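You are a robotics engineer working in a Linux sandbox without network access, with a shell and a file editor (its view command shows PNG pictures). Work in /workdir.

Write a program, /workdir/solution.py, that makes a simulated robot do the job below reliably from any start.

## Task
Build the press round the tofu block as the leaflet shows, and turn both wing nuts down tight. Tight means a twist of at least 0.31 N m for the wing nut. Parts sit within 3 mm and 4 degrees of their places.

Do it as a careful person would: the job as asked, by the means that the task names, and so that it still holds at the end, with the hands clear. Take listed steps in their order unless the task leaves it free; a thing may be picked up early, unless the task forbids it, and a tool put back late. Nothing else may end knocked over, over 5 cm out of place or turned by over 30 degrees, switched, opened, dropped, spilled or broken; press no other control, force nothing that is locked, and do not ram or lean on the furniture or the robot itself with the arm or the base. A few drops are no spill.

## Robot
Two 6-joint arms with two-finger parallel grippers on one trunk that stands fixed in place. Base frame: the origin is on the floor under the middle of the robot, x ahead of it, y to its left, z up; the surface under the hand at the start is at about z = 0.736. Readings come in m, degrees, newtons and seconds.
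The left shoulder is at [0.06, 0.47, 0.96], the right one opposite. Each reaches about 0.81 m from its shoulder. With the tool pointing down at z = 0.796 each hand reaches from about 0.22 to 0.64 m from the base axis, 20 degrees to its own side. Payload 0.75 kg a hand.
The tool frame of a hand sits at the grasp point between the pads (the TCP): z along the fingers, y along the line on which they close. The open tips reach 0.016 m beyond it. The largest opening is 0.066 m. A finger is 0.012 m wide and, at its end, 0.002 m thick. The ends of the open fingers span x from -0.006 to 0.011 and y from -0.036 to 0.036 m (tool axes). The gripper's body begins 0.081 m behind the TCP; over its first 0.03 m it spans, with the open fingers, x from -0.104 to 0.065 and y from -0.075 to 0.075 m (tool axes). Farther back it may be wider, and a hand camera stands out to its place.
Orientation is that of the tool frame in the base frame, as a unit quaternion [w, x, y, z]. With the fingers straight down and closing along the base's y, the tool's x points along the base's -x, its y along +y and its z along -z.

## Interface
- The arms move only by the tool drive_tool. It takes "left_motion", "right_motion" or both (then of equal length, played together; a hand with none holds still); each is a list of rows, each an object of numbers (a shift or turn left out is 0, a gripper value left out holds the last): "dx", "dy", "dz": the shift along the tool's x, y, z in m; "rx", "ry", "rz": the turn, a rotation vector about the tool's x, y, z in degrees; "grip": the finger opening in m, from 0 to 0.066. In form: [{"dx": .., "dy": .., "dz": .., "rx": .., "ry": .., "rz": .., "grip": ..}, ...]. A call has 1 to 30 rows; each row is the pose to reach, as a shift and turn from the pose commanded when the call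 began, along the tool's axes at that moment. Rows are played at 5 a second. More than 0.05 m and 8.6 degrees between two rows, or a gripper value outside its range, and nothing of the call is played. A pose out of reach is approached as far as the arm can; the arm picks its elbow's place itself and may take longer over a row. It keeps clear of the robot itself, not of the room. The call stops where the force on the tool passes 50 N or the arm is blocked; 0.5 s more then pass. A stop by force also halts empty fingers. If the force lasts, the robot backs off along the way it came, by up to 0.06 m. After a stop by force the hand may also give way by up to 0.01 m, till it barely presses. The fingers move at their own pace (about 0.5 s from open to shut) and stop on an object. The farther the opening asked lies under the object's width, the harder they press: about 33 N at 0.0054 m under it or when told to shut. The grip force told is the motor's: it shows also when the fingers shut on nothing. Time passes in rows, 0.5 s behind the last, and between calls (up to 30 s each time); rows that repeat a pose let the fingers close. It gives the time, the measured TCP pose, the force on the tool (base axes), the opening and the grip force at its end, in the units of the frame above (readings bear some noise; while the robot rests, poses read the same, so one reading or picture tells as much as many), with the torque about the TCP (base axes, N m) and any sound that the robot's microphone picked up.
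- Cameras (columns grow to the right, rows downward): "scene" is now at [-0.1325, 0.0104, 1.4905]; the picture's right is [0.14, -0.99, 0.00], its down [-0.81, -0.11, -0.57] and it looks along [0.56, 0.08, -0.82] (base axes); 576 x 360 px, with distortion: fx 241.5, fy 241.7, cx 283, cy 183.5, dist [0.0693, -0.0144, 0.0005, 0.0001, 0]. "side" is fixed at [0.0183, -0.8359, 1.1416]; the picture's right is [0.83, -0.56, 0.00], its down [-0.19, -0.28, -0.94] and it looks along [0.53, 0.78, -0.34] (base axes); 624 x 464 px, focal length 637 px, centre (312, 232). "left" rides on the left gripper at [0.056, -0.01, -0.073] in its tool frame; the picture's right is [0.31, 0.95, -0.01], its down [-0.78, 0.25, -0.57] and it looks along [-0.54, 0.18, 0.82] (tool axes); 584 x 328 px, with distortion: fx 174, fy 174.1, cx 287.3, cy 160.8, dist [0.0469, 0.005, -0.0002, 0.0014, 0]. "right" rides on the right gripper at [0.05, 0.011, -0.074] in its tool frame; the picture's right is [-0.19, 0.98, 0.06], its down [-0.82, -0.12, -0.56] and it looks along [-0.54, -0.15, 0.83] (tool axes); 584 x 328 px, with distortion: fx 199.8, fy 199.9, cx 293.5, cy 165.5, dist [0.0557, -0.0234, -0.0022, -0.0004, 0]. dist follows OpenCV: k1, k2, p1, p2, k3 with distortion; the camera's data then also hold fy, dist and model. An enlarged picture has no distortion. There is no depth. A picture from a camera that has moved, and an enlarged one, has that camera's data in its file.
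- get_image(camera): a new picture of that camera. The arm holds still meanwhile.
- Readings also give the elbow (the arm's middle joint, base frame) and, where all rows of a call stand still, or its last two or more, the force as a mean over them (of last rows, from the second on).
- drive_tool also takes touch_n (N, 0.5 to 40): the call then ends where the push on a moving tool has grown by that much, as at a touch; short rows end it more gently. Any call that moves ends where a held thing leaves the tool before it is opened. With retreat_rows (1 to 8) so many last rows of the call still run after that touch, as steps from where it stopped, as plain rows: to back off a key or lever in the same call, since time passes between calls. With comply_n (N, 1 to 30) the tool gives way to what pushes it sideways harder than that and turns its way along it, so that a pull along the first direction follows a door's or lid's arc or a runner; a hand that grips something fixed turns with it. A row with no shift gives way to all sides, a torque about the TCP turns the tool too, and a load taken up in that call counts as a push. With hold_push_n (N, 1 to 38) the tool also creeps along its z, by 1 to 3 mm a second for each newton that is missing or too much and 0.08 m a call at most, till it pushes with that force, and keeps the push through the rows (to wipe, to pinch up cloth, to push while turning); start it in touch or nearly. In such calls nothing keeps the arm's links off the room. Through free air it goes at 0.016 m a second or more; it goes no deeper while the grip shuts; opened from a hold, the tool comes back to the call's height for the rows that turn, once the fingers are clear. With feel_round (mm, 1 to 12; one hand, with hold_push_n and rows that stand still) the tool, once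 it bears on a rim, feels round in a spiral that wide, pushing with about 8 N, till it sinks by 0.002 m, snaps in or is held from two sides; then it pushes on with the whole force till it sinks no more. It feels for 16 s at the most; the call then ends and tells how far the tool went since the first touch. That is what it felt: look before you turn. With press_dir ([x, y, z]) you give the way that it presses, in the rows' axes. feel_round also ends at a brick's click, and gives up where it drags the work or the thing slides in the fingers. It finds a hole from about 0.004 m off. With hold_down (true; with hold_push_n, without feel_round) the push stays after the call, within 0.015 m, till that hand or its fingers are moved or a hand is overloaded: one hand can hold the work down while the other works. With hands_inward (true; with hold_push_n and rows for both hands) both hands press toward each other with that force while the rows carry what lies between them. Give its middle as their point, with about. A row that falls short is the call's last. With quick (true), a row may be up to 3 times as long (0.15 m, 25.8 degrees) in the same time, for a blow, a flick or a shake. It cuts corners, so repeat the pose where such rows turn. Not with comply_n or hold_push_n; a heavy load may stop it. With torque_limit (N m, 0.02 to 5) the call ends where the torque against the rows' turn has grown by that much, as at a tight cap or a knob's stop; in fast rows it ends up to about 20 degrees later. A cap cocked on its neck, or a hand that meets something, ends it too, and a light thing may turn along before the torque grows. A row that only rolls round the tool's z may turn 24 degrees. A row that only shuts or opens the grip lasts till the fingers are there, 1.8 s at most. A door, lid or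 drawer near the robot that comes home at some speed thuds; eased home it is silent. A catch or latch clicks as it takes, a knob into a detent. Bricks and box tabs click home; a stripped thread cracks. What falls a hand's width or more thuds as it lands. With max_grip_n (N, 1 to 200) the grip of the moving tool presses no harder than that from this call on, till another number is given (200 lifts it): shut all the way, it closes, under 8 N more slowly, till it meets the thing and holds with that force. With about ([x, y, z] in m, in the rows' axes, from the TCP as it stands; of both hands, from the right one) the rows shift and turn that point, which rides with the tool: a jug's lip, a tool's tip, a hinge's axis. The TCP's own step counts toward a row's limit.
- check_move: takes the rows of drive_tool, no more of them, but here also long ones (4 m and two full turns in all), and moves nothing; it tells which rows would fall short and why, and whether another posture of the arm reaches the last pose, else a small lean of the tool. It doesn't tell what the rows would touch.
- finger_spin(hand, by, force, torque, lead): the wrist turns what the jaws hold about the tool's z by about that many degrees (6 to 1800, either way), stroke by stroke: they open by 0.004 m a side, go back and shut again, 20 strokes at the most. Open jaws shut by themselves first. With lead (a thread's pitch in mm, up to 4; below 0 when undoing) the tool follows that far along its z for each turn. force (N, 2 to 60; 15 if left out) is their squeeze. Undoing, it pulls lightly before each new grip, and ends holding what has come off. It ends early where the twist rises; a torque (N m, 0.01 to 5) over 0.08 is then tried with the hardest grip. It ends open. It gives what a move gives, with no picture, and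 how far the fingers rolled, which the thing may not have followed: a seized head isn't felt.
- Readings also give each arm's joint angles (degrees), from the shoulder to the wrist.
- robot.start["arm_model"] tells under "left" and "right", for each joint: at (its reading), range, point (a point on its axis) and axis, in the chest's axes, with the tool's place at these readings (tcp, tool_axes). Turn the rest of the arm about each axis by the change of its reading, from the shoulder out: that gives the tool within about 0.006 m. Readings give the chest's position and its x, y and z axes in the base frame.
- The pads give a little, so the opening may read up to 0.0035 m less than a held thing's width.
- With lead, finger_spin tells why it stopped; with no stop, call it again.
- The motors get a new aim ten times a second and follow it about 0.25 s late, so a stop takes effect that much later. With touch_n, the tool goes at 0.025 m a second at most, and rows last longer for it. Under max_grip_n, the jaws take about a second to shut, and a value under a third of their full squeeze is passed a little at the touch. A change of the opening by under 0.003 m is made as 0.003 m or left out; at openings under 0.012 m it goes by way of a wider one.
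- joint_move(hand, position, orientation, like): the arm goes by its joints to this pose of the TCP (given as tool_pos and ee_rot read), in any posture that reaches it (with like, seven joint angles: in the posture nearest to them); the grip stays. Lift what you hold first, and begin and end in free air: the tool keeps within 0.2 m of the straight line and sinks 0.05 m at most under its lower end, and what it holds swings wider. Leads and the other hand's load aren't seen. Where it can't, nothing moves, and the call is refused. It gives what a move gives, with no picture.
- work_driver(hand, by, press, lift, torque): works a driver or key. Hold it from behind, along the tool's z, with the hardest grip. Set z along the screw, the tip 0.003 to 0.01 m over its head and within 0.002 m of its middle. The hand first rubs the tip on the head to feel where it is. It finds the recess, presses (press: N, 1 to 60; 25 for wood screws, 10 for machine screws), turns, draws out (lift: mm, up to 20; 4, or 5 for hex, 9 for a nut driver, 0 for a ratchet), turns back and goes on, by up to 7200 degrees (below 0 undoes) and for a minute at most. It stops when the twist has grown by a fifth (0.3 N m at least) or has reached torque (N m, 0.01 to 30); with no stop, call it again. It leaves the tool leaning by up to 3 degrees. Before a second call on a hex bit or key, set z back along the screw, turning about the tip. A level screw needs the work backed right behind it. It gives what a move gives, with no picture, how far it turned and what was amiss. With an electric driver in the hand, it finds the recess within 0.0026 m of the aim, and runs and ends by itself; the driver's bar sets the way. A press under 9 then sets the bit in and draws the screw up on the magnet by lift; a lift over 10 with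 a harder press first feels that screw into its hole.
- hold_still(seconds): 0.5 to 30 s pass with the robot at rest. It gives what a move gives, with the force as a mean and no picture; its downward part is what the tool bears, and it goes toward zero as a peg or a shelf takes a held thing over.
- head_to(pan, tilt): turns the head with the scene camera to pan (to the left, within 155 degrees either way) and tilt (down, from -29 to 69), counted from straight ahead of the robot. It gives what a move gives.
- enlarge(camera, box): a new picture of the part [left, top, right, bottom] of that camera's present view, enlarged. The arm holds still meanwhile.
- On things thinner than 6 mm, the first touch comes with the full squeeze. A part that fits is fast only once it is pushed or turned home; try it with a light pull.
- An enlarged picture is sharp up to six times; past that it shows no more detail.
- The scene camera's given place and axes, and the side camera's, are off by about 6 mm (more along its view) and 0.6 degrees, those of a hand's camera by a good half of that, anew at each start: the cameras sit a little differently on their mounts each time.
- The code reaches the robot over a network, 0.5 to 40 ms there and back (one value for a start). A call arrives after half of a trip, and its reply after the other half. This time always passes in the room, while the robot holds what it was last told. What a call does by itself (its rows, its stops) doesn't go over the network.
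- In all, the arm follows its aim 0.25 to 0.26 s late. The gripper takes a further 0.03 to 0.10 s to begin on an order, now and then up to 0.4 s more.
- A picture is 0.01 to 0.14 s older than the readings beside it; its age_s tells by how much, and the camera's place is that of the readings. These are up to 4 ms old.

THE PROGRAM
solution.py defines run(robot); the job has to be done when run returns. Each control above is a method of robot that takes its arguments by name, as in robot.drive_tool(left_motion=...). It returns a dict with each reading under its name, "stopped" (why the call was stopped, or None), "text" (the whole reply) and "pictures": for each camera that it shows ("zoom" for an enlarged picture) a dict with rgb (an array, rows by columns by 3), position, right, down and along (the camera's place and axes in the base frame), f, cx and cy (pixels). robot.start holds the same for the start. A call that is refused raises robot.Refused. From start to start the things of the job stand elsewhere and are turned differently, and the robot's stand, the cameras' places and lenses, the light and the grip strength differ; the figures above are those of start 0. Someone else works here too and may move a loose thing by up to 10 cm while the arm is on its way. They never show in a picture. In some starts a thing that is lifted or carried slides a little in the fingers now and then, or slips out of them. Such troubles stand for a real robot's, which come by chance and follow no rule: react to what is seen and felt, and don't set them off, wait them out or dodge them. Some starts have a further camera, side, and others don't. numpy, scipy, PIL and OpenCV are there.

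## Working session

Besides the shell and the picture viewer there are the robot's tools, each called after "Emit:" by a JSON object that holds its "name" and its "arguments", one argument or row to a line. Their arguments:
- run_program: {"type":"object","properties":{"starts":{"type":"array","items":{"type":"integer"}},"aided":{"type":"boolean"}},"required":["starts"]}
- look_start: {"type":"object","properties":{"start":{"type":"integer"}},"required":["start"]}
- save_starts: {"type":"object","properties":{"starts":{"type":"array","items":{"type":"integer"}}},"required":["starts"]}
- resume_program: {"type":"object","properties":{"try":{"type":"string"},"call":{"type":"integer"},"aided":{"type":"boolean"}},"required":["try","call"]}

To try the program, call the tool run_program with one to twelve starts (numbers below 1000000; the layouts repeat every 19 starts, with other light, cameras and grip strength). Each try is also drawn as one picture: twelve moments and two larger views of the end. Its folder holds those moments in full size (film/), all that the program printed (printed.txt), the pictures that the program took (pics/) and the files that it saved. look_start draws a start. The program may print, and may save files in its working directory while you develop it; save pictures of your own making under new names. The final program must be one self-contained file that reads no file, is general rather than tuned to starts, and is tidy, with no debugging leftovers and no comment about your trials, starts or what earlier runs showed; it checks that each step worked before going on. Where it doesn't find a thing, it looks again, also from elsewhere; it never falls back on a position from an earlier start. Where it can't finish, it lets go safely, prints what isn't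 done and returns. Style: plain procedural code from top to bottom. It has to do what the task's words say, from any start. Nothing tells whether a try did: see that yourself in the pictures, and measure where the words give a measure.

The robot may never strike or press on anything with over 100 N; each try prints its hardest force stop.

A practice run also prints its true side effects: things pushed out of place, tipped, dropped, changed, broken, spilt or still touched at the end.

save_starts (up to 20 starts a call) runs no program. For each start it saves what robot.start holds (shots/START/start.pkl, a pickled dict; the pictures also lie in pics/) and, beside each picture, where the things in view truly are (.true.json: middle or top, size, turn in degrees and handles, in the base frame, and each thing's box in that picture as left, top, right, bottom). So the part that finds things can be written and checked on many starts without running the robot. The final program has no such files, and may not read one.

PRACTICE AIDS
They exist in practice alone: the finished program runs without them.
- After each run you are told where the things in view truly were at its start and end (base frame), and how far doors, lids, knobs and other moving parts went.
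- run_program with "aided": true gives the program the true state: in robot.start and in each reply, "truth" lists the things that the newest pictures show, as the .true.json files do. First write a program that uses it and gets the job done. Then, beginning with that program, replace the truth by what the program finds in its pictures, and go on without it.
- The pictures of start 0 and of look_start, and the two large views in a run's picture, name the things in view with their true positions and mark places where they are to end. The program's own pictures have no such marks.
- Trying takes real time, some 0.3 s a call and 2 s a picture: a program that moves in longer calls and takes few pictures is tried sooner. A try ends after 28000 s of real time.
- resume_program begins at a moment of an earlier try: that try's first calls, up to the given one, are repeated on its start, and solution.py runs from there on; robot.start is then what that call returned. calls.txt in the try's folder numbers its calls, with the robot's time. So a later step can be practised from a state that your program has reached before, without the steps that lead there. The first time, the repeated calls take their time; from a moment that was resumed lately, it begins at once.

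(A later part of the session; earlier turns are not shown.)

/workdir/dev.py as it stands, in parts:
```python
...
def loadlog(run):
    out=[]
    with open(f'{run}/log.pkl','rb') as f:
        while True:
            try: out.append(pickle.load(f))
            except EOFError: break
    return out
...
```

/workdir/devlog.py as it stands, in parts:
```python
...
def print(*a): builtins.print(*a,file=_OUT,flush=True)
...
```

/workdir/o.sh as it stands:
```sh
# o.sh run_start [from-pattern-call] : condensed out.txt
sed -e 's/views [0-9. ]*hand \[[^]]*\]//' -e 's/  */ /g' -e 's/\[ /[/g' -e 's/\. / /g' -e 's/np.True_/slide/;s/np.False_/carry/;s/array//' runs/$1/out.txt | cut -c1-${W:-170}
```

```bash
cd /workdir; for d in runs/*; do n=$(cat $d/out.txt $d/printed.txt 2>/dev/null | grep -c "STOP.*left the tool"); [ $n -gt 0 ] && echo $d $n $(cat $d/out.txt $d/printed.txt 2>/dev/null | grep -B12 "STOP.*left the tool" | grep -E "look|STOP" | awk '{print $1,$2,$3,$4}' | tail -3 | tr '\n' ' '); done; ls runs | sed 's/.*start//' | sed 's/_.*//' | sort -n | uniq -c | awk '{printf "%s(%s) ",$2,$1}'
```

```text
runs/013_start4 1 [197] look narrow side [202] look wide end [207] STOP drive_tool stopped
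runs/020_start0 1 [83] look tofu m [86] look tofu m [87] STOP drive_tool stopped
runs/021_start0 1 [188] look wide end [195] look wide end [196] STOP drive_tool stopped
runs/021_start6 1 [51] look base m [58] look dish m [63] STOP drive_tool stopped
runs/023_start6 2 [299] look wide side [310] look wide side [311] STOP drive_tool stopped
runs/024_start1 1 [133] look plate m [145] look plate m [146] STOP drive_tool stopped
runs/024_start5 2 [1187] look nut m [1200] STOP drive_tool stopped [1201] STOP joint_move stopped
runs/024_start7 1 [1426] look nut m [1473] look nut m [1488] STOP drive_tool stopped
runs/025_start20 1 [134] look tofu m [134] look tofu m [135] STOP drive_tool stopped
runs/025_start22 1 [91] look tofu m [92] STOP drive_tool stopped
runs/025_start23 1 [872] look nut m [880] STOP drive_tool stopped
runs/025_start25 3 [83] look dish m [94] STOP drive_tool stopped [126] STOP drive_tool stopped
runs/025_start26 1 [89] STOP drive_tool stopped
runs/026_start23 1 [426] look collar m [435] look collar m [437] STOP drive_tool stopped
runs/027_start20 1 [79] look dish m [79] look dish m [86] STOP drive_tool stopped
runs/027_start21 1 [56] look dish m [56] look dish m [66] STOP drive_tool stopped
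runs/028_start19 4 [1179] STOP drive_tool stopped [1192] STOP drive_tool stopped [1201] STOP drive_tool stopped
runs/028_start21 3 [943] look nut m [956] STOP drive_tool stopped [966] STOP drive_tool stopped
runs/028_start27 1 [1059] look nut m [1062] look nut m [1135] STOP drive_tool stopped
runs/028_start38 1 [1382] look nut m [1390] STOP drive_tool stopped [1397] STOP drive_tool stopped
runs/028_start39 1 [1446] look nut m [1452] STOP drive_tool stopped [1459] STOP drive_tool stopped
runs/028_start40 1 [1351] STOP drive_tool stopped [1364] STOP drive_tool stopped [1372] STOP drive_tool stopped
runs/028_start43 1 [1391] look nut m [1404] STOP drive_tool stopped [1405] STOP joint_move stopped
runs/028_start45 2 [1459] look nut m [1466] STOP drive_tool stopped [1474] STOP drive_tool stopped
runs/028_start46 1 [1428] STOP drive_tool stopped [1441] STOP drive_tool stopped [1450] STOP drive_tool stopped
0(11) 1(3) 2(5) 3(5) 4(9) 5(2) 6(3) 7(1) 8(2) 19(4) 20(4) 21(5) 22(4) 23(3) 24(5) 25(3) 26(2) 27(4) 38(1) 39(1) 40(1) 43(1) 45(1) 46(1) 
```

```bash
cd /workdir && for s in 38 46; do W=200 ./o.sh 028_start$s | grep -B9 -A9 "does not sit down" | head -24; echo; done; W=200 ./o.sh 028_start19 | grep -B22 -A3 "Trouble" | head -70
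```

```text
 sink 3.5 [-0.2 0.6 5.5 0.1 0.6 -0.1]
 centre [0.1 0.2 5.5 0.1 0.6 -1 ] 0.8
 sink 3.2 [0.2 0.6 5.1 -0.4 0.6 -0.1]
 sink 1.0 [0.5 0.7 4 -0.4 0.6 -0 ]
 sink -1.2 [0.4 0.9 2.1 -0.5 0.6 0.1]
 opened 37.199999999999996
 [475] look narrow end m 0.79/79 moved [-1.6 -1.7 0.1 -0.4 0.2 -0.2]
 [475] look narrow end m 0.86/82 moved [-5.7 -1.2 4 -5.8 1.8 0.3]
 PLACED narrow end [-5.9 -1.4 6.1 -6.3 2.4 0.4]
Trouble: the narrow end does not sit down in its place.
 review narrow end 0.89 [2.2 0.7 -0.6] dish 1.00 [-2.4 0.6 -0.1]
CLEAR narrow end 0.4 left at [10 0 11.] tilt -24 lean 0 w12 o38
 [485] look narrow end m 0.50/75 moved [-0.6 -1.2 0 0 0 0.9]
 [485] look narrow end m 0.69/70 moved [6.5 -0.8 0 0 0 1.6]
 centre [-0.9 0.3 -0.6 0.2 0.2 -0.2] 1.1
 sink 5.9 [0.7 -0.2 4.9 0.2 0.4 0.2]
 sink 3.7 [0.6 -0 2.9 0.4 0.4 0.2]
 sink 1.5 [0.3 0 0.1 0.6 0.5 0.1]
 centre [0.3 0 0.1 0.6 0.5 0.1] 0.3

 sink 9.7 [-0.6 -0.4 8.4 -0.5 -0.1 0 ]
 sink 7.5 [-0.8 -0.7 5.5 -0.7 -0.1 0.1]
 centre [-0.3 -0.6 5.5 -0.7 -0.1 0.1] 1.0
 sink 3.4 [-0.6 -1.5 1 -1.1 -0 0 ]
 sink 0.0 [-0.3 -0.7 0 -0.7 -0.1 -0.2]
 opened 36.8
 [521] look narrow end m 0.84/48 moved [-0.1 -0.7 -0.1 -1.5 0.1 0.4]
 [521] look narrow end m 0.91/57 moved [-8.2 -0.9 4.3 -3.9 -0.2 -0.2]
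 PLACED narrow end [-8.7 -2.3 4.4 -4.6 -0.2 -0.4]
Trouble: the narrow end does not sit down in its place.
 review narrow end 0.91 [4.5 0.3 0.4] dish 0.88 [-1.4 0.3 -0.3]
CLEAR narrow end 0.5 left at [10 0 11.] tilt -24 lean 0 w12 o38
 [530] look narrow end m 0.76/67 moved [-3.8 0.1 0 0 0 0.6]
 [530] look narrow end m 0.75/69 moved [-4.2 0.1 0 0 0 0.6]
 centre [0 -0.5 -0.6 -0.2 0.4 0.3] 0.6
 sink 2.9 [-1.2 -0.2 2.4 0.1 0.1 -0.2]
 sink 0.7 [-1.4 0.9 0.3 0.4 0.2 -0 ]
 centre [-1.4 0.9 0.3 0.4 0.2 -0 ] 1.8
 centre [-0.1 -0.3 1 -0 -0.2 0.1] 0.3

 [125] look plate m 0.95/247 moved [-0.4 -0.2 -0.1 -0.4 0.5 0.2]
 aim (0, 0, 66, 0) 0.0
 [128] look plate m 0.93/263 moved [0.1 0 -0 -0 -0.2 0.2]
 centre [1.4 -0.1 1.2 0.1 -0.1 -0.3] 1.7
 centre [0.8 -0.6 0.8 -0.1 0 -0.2] 1.2
 [132] look plate m 0.93/263 moved [0 0 0.1 0.1 -0.1 0.1]
 centre [-0.2 0.1 1.7 0.1 0.3 -0.2] 0.5
 sink 2.6 [-0.3 -0.1 2.3 -0 0.3 -0.1]
 sink 0.4 [-0.1 0.4 0.7 0 0.3 -0.1]
 sink -1.8 [-0.1 0.1 -0.6 -0.1 0.4 -0.1]
 opened 49.9
 [140] look plate m 1.00/293 moved [-0 -0.1 0.6 -0.1 -0.3 -0.2]
 PLACED plate [-0.2 0 -0 -0.1 0.1 -0.3]
 TRUE yaw -91.0 t 0.2 p 1.0
 checkpoint 141
PLAN bar 10.4 left at [0 0 12.] tilt -24 lean -22 w29 o45 (slide, ([-39.6, 215.8, 0 , 0 , 0 , 15 ]))
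 [146] look bar m 0.99/181 moved [0 0 0 0 0 -0.1]
 centre [-0.4 1.3 -1.1 0.5 0.2 0.2] 1.5
 centre [0.3 0.9 -0.9 0.4 0 0.2] 1.0
 centre [-1.7 1.4 0.5 0.5 0.1 0.1] 2.3
 centre [-0.1 0.2 1.6 0.1 -0.4 0.1] 0.3
 [151] STOP drive_tool stopped in row 1 (left hand): the held thing left the tool; the commanded pose is now the measured one
Trouble: stopped in row 1 (left hand): the held thing left the tool; the commanded pose is now the measured one.
 opened 13.0
 review bar 0.99 [15.6 -5 1.9] dish 0.99 [-2 1.3 0.4]
PLAN bar 10.8 left DRAG 
--
 rub [-0.3 2.1 27 0.3 -0.1 0.4]
 sink 24.8 [-0.5 2.1 26.2 0.5 -0.3 0.1]
 sink 22.6 [-0.2 0.3 23.9 -0 -0.2 0.2]
 sink 20.4 [-0 0.4 22.7 0.2 -0.4 -0.1]
 sink 18.2 [1 0.1 22.1 -0.1 -0.4 0.4]
 rub [-0 1.1 19.4 0.2 -0.1 0.5]
 sink 17.2 [0.3 -0.3 20.8 0 -0.4 0.1]
 rub [-1.1 -0.4 19.6 0.1 -0.3 0 ]
 centre [0.2 -0.5 1.3 -0.3 -0.9 0.6] 0.9
 centre [-0.7 -0 0.4 -0.1 -0.6 0.6] 0.5
 sink 21.5 [-0 -0.4 23.9 -0.2 -1 0.2]
 sink 19.3 [-0.2 0.6 22.7 0 -0.8 0.7]
 rub [0.6 -0.3 21 -0.2 -0.6 0.6]
 sink 18.9 [-0.6 0.8 20.7 0.4 -0.9 0.2]
 sink 16.7 [0.1 -0.6 21.9 -0.3 -0.8 0.6]
 rub [0.1 0.8 19.9 0.2 -0.2 0.7]
 sink 17.7 [-0.3 0.9 20.7 0.3 -0.7 0.5]
 rub [-0.2 0.3 20.2 0.1 -0.3 0.5]
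 centre [-0.3 -0.2 1.2 -0.5 -0.6 0.1] 0.3
 sink 22.3 [0.3 0 24.6 -0.5 -0.6 0.5]
 sink 20.1 [0.2 0.5 24 -0.3 -0.7 0.1]
 rub [-0.1 -0.2 21.6 0.1 -0.8 0 ]
Trouble: the collar does not go into its place.
 [384] look collar m 0.93/161 moved [0 -0.1 -0 0.1 0.1 0.2]
 sink 5.4 [-0.8 0.7 5.3 0 -0.2 -0 ]
 sink 3.2 [-1.1 0.8 2.8 0 -0.2 -0.1]
--
 [1085] look nut m 0.86/248 moved [-0.7 0.5 0.6 0 0 0 ]
 NUT h 1.22 right base [358.5 -28.1] 76.1
 [1088] look nut m 0.93/215 moved [0.1 0.1 0.1 0 0 5.7]
 NUT h 0.27 left base [358.8 -28.1] 76.4
 centre [0.3 -0.8 2.2 -1.3 0.2 0.2] 1.1
 centre [-0.1 0.1 2.2 -1.1 0.2 0 ] 0.2
 centre [-0.7 -0.9 0.3 -0.8 0.5 0.3] 1.3
 centre [-0.1 -0.4 0.2 -0.6 0.3 0.6] 0.5
 [1097] STOP drive_tool stopped in row 25 (right hand): the torque grew by the amount asked; the commanded pose is now the measured one
 WIND right 0.2 0.3:0.04 0.5:0.08 0.8:0.09 1.3:0.04 1.8:0.06 2.4:0.04 2.4:0.04 2.7:0.10 3.3:0.05 3.5:0.07 soft
 [1110] STOP drive_tool stopped in row 7 (right hand): the torque grew by the amount asked; the commanded pose is now the measured one
 WIND right t1619 6.2 6.2:0.17 6.2:0.25 6.5:0.34 6.5:0.36 6.9:0.41 7.4:0.56 7.6:0.59
 PUSHED right 8 2
 [1120] STOP drive_tool stopped in row 1 (right hand): the held thing left the tool; the commanded pose is now the measured one
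 [1127] look nut m 0.38/230 moved [0.4 0.1 4.7 0 0 5.7]
 [1127] look nut m 0.30/245 moved [-0.7 -0.6 0.5 0 0 17.2]
```

```bash
cd /workdir && W=200 ./o.sh 028_start19 | awk '/PLAN collar/{c++} c==1' | grep -vE "sink|centre|rub" | head -30; ls runs/028_start19/look* | awk -F'look' '{print $2}' | awk -F_ '$1>280 && $1<400' | tr '\n' ' '; cat m.py
```

```text
PLAN collar 0.0 left at [0 0 4.] tilt -0 lean 0 w22 o48 
 [233] look collar m 0.96/160 moved [-0.1 0.1 0 0 0 0.9]
 pick miss [0.9 -0 0.8 -0.4 -0.7 0 ] opening 21.1 of 21.637147668896496
 [243] look collar m 0.95/160 moved [0.4 0.3 0.4 -1.2 -0.5 0.5]
 aim (103, 0, 118, 0) 0.0
 [247] look collar m 0.97/177 moved [-0.1 0 -0.3 1.7 -3.2 0.1]
 [252] look collar m 0.96/170 moved [-0 0 0.1 0.2 -0.6 0.2]
 opened 30.2
 [270] look collar m 0.94/166 moved [0.4 -1.3 4 -0 -0.9 0.1]
 PLACED collar [-0.3 -0.6 0.4 0.7 -0.4 -0.3]
 TRUE yaw -91.0 t 0.2 p 1.0 b 1.0 c 1.0
 checkpoint 271
287_0.jpg 287_1.jpg 287_2.jpg 292_0.jpg 292_1.jpg 292_2.jpg 297_0.jpg 297_1.jpg 297_2.jpg 332_0.jpg 332_1.jpg 332_2.jpg 338_0.jpg 338_1.jpg 338_2.jpg 384_0.jpg 384_1.jpg 384_2.jpg # m.py run cols scale names...
import sys,glob,cv2,numpy as np
run=glob.glob('/workdir/runs/%03d_*'%int(sys.argv[1]) if sys.argv[1].isdigit() else '/workdir/runs/'+sys.argv[1])[0]; cols=int(sys.argv[2]); W=int(sys.argv[3])
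fs=[f for n in sys.argv[4:] for f in sorted(glob.glob(run+'/'+n))]; ims=[cv2.imread(f) for f in fs]
ims=[cv2.resize(i,(W,W*i.shape[0]//i.shape[1]),interpolation=cv2.INTER_AREA if i.shape[1]>W else cv2.INTER_CUBIC) for i in ims]; h=max(i.shape[0] for i in ims)
M=np.zeros((h*((len(ims)+cols-1)//cols),W*cols,3),np.uint8)
for k,i in enumerate(ims):
    cv2.putText(i,fs[k].split('/')[-1][:-4],(3,12),0,.4,(0,255,255)); M[(k//cols)*h:(k//cols)*h+i.shape[0],(k%cols)*W:(k%cols+1)*W]=i
cv2.imwrite('/tmp/m.png',M)
```

```bash
cd /workdir && W=200 ./o.sh 028_start19 | awk '/PLAN collar/{c++} c==2' | grep -vE "sink|centre|rub" | head -14; python m.py 028_start19 3 500 'look292_*' 'look297_*' 'look338_*'
```

```text
PLAN collar 0.5 left at [0 0 6.] tilt -30 lean -16 w22 o48 
 [277] look collar m 0.95/196 moved [0.1 0.1 0 0 0 0.6]
 pick miss [0.3 -0.1 -1.2 -0.3 -0 0.1] opening 20.0 of 21.637147668896496
 [287] look collar m 0.91/181 moved [-0.4 -0 -0.2 -0.4 0.5 0.3]
 aim (-103, 0, 118, 0) 0.1294304501576387
 [292] look collar m 0.92/156 moved [-0.3 0.3 0.2 0.5 0.2 0.1]
 [297] look collar m 0.93/159 moved [-0.3 0.3 0.3 0.6 0.4 0 ]
 [332] look collar m 0.92/162 moved [-0.1 0.1 0 0.2 -0.1 0.1]
 [338] look collar m 0.94/159 moved [0.1 -0 0 0.1 0.1 0 ]
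Trouble: the collar does not go into its place.
 [384] look collar m 0.93/161 moved [0 -0.1 -0 0.1 0.1 0.2]
 opened 46.0
 review
```

View /tmp/m.png

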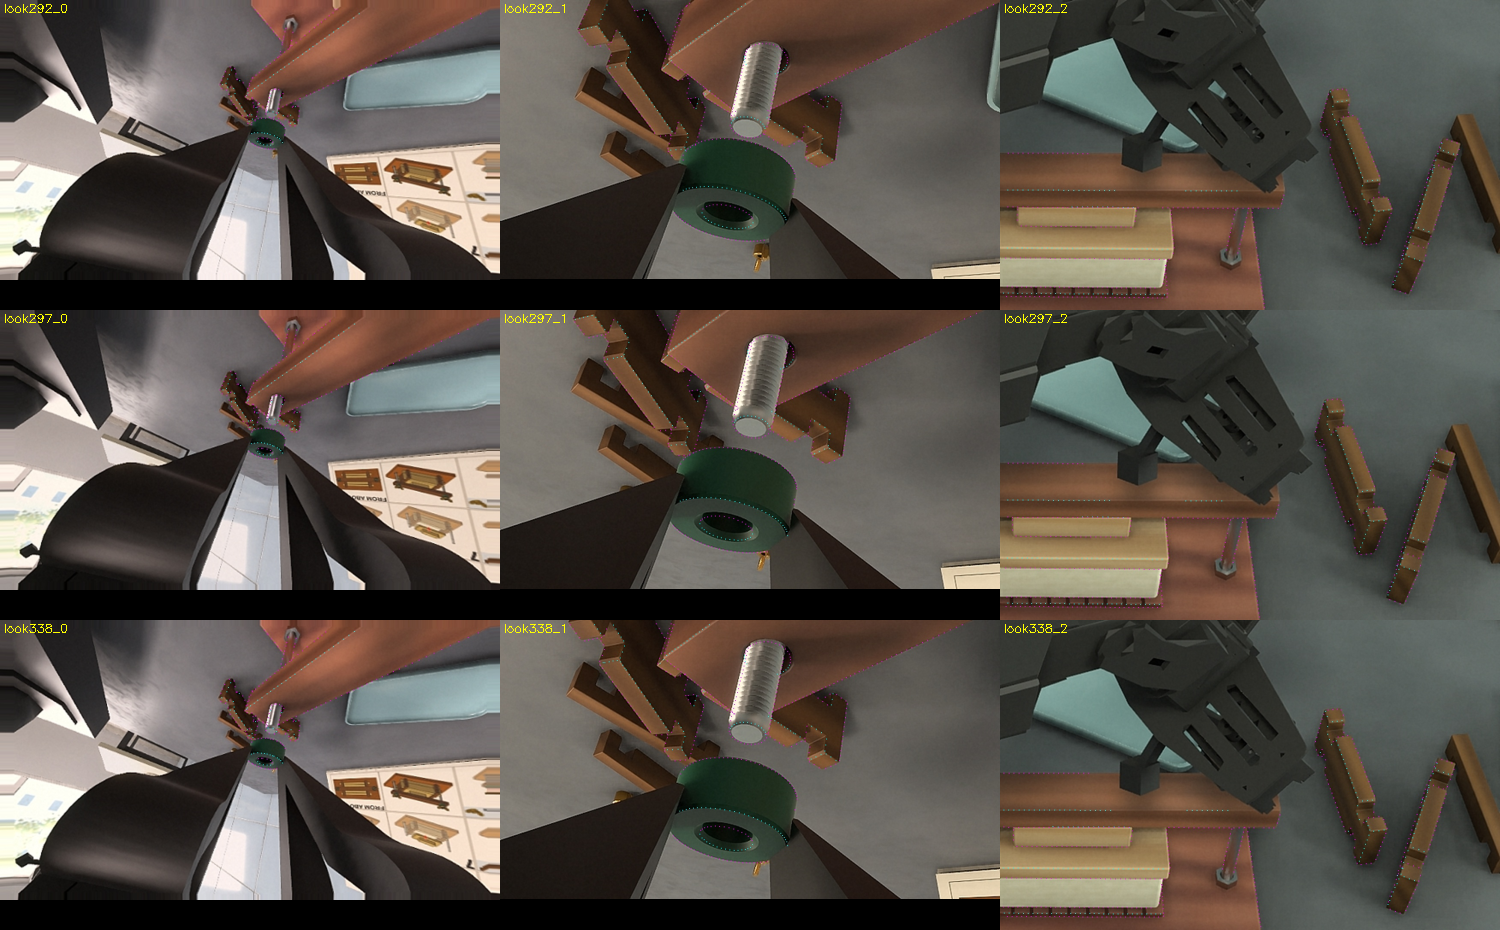

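```bash
cd /workdir && W=200 ./o.sh 028_start40 | awk '/PLAN wide side/{c++} /PLAN narrow end/{d++} c>=1 && !d' | tail -48; grep -h "PLAN wide side" runs/028_start{38,39,43,45,46}/out.txt | grep -v array | cut -c1-100; grep -h TRUE runs/028_start{38,39,40,43,45,46}/out.txt | awk '{printf "%s ", ($4=="t"? $5 ($5 ~ /!/ ? " "$6")" : "") : "\n")}'
```

```text
 sink 11.7 [-0.7 0.5 9 0.5 0.4 -0.1]
 sink 8.0 [-0.4 0.3 6.4 0.5 0.4 -0 ]
 sink 5.4 [-0.7 1 3.3 0.8 0.5 -0 ]
 centre [-0.3 1.8 3.3 0.8 0.5 -0.3] 2.6
 centre [1 -0.9 3.7 0.1 0.2 0 ] 1.3
 centre [0.5 -0.2 3 0.2 0.3 -0.1] 0.4
 sink 0.8 [0.8 -0.6 1.9 0.1 0.2 -0 ]
 sink -1.4 [0.3 -0 0.1 0.3 0.5 0.1]
 opened 26.3
 [348] look wide side m 0.92/208 moved [0.3 -0.2 0.5 0 -0.2 0.2]
 PLACED wide side [0.3 0.1 0.6 0.3 0.3 0.2]
 TRUE yaw -92.0 t 1.0 ns 1.4 ns 1.3 we 0.8 we 1.4 ws 2.0
 checkpoint 349
 INSPECT t 0.99 [-0.9 -0.8 0.1] ns 0.92 [1 0 0.] ns 1.00 [0.8 -0.6 -0 ] wd 0.98 [0.7 -0.2 0 ] wd 0.96 [0.4 -0.2 0 ] wd 0.99 [0.9 -0.2 0.1]
PLAN wide side 1.1 left at [0 0 29.] tilt -24 lean -7 w12 o38 
 [355] look wide side m 0.99/213 moved [0.2 0.1 0 0 0 -0 ]
 centre [0.6 -0 2.5 0.3 -0 -0.2] 0.6
 sink 3.5 [-0.3 -0.5 3 -0.1 -0.5 0.1]
 sink 1.3 [-1.2 -0.4 -1.7 0 -0.1 0 ]
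 centre [-1.2 -0.4 -1.7 0 -0.1 0 ] 1.3
 centre [-0.2 0.4 -3.9 0.1 -0.5 0.4] 0.5
 pick miss [0.2 -0.4 3.9 -0.1 0.5 -0.4] opening 10.399999999999999 of 11.526768734885287
 [364] look wide side m 0.96/221 moved [-0.4 0.6 0.3 0.2 0.5 -0.5]
 aim (0, -35, 42, 0) 2.403820801064512
 [367] look wide side m 0.95/211 moved [-0 -0.2 -0.2 0.2 0.3 0.4]
 centre [-0.7 0.2 1.9 -0.1 -0.2 0.1] 0.7
 [370] look wide side m 0.93/201 moved [0.1 -0.1 0.1 0 -0.2 0.1]
 centre [1.9 0.7 1.1 -0.2 -0.5 0.2] 2.6
 centre [0.6 0.3 0.5 -0.4 -0.1 0.1] 0.9
 centre [0.4 0.5 0.4 -0.4 -0.1 0.1] 0.7
 sink 20.3 [0.6 -0.4 21.1 -0.6 -0.2 0.1]
 sink 18.1 [0.6 0.2 19.6 -0.5 -0.2 -0.1]
 sink 15.9 [-0.9 0.7 15.3 -0.3 0.3 -0 ]
 sink 13.7 [0.2 -0.5 15.1 -0.7 -0.2 -0.2]
 sink 11.5 [0.5 -0.5 13.1 -0.7 -0.1 -0 ]
 sink 9.3 [0.8 -0.8 11.9 -0.8 -0.1 0.1]
 sink 7.1 [-0.2 1.1 5.7 -0.1 0.3 -0.1]
 centre [0.3 1.1 5.7 -0.1 0.3 -0.1] 1.1
 sink 3.5 [0.4 1.3 2.2 0.1 0.3 -0 ]
 sink 1.2 [0.5 0.7 0.5 -0.1 0.3 -0.1]
 sink -1.0 [1.3 -0.4 0.8 -0.5 0.2 0 ]
 sink -3.2 [0.5 -0.4 0.1 -0.4 0.4 -0 ]
 opened 19.4
 [388] look wide side m 0.93/179 moved [-0 0.1 -0.4 0.7 0.3 0.4]
 PLACED wide side [0.3 -0.4 -0.3 0.3 0.7 0.4]
 TRUE yaw -92.0 t !(1.1 -4.0 0.0 1) ns 0.5 ns 1.2 we 0.4 we 1.4 ws 1.3 ws 1.0
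 checkpoint 389
 INSPECT t 1.00 [-4.4 -0.8 0.2] ns 0.94 [0.3 -0.3 0.4] ns 1.00 [-0.3 -0.5 0.2] wd 1.00 [0.3 -0.4 -0.1] wd 1.00 [-0.5 -0.3 -0.5] wd 0.99 [-0.4 -0.3 0.3] wd 0.99 [0.3 -0.4 0.3]
PLAN wide side 0.3 left at [ 0.  0. 31.] tilt -12 lean -0 w12 o38 
PLAN wide side 0.7 left at [ 0.  0. 31.] tilt -34 lean 0 w12 o38 
PLAN wide side 0.5 left at [ 0.  0. 32.] tilt -24 lean 0 w13 o39 
PLAN wide side 1.7 left at [22.  0. 35.] tilt -34 lean -7 w13 o39 
PLAN wide side 0.3 left at [ 0.  0. 30.] tilt 0 lean 0 w12 o38 
PLAN wide side 0.5 left at [ 0.  0. 30.] tilt -12 lean 0 w12 o38 
PLAN wide side 0.4 left at [ 0.  0. 31.] tilt -24 lean 0 w12 o28 
PLAN wide side 1.4 left at [ 0.  0. 31.] tilt -24 lean -7 w12 o38 
PLAN wide side 0.3 left at [ 0.  0. 30.] tilt -12 lean 0 w12 o38 
PLAN wide side 1.0 left at [ 0.  0. 30.] tilt -24 lean -7 w12 o38 

 
 1.0 1.0 1.0 1.0 1.0 1.0 1.0 1.0 1.0 1.0 1.0 1.0 1.0 1.0 1.0 1.0 1.0 1.0 1.0 0.2 
 
 1.0 1.0 1.0 1.0 1.0 1.0 1.0 1.0 1.0 1.0 1.0 1.0 1.0 1.0 1.0 1.0 1.0 1.5 1.5 1.5 1.8 
 
 1.0 1.0 1.0 1.0 1.0 1.0 !(1.1 -4.0) !(1.1 -4.0) !(1.1 -3.0) !(1.1 -3.0) !(1.1 -3.0) !(1.1 -3.0) !(1.1 -3.0) !(0.1 -4.0) !(0.1 -3.0) !(0.1 -3.0) !(1.2 -3.8) !(1.2 -3.8) !(1.2 -3.8) !(1.6 -3.7) 
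 
 0.7 0.7 0.7 0.7 0.7 0.7 0.7 0.7 0.7 0.7 0.7 0.7 0.7 0.7 1.6 1.6 1.2 1.2 1.2 0.7 
 
 1.4 1.4 1.4 1.4 1.4 1.4 1.4 1.4 1.4 1.4 1.4 1.4 1.4 1.4 1.4 1.4 1.0 1.0 1.0 1.0 
 
 1.4 1.4 1.4 1.4 1.0 1.0 1.0 1.0 1.0 1.0 1.0 1.0 1.0 1.0 1.0 1.0 0.0 0.0 0.0 1.0 
```

```bash
cd /workdir && cat > /tmp/d.py <<'E'
from dev import *
import sys
for run in sys.argv[1:]:
    L=loadlog('runs/'+run); g={}
    for name,kw,r in L:
        if 'left_width' not in r: continue
        for s in('left','right'):
            rows=kw.get(s+'_motion')
            if rows and rows[-1]['grip']==0 and s not in g: g[s]=(r['time'],np.array(r[s+'_tool_pos']),r[s+'_width'])
            if rows and rows[-1]['grip']>0: g.pop(s,None)
            if r.get('stopped') and 'left the tool' in r['stopped'] and '(%s hand'%s in r['stopped'] and s in g:
                print(run,r['n'],s,'w',g[s][2],'from',g[s][1].round(2),'at',np.round(r[s+'_tool_pos'],2))
E
PYTHONPATH=$PYTHONPATH:/workdir python /tmp/d.py 013_start4 020_start0 021_start0 023_start6 024_start1 025_start23 026_start23 028_start19| head -20
```

```text
Traceback (most recent call last):
  File "/tmp/d.py", line 12, in <module>
    print(run,r['n'],s,'w',g[s][2],'from',g[s][1].round(2),'at',np.round(r[s+'_tool_pos'],2))
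              ~^^^^^
KeyError: 'n'
```

```bash
cd /workdir && sed -i "s/r\['n'\],s/r.get('n'),s/" /tmp/d.py && PYTHONPATH=$PYTHONPATH:/workdir python /tmp/d.py 013_start4 020_start0 021_start0 023_start6 024_start1 025_start23 026_start23 028_start19| head -20
```

```text
013_start4 None right w 0.0116 from [ 0.52 -0.24  0.78] at [ 0.52 -0.24  0.82]
020_start0 87 right w 0.0456 from [ 0.52 -0.07  0.77] at [ 0.36 -0.05  0.83]
021_start0 196 right w 0.0114 from [ 0.48 -0.24  0.78] at [ 0.48 -0.25  0.94]
023_start6 65 right w 0.0032 from [ 0.61 -0.08  0.77] at [ 0.52 -0.09  0.77]
023_start6 311 left w 0.0109 from [0.57 0.24 0.79] at [0.57 0.24 0.89]
024_start1 146 right w 0.0252 from [ 0.65 -0.3   0.78] at [ 0.62 -0.25  0.85]
025_start23 880 right w 0.0431 from [ 0.57 -0.41  0.76] at [ 0.57 -0.41  0.8 ]
026_start23 437 left w 0.0203 from [0.64 0.39 0.76] at [ 0.34 -0.13  0.92]
028_start19 151 left w 0.0 from [0.69 0.24 0.78] at [0.69 0.24 0.78]
```

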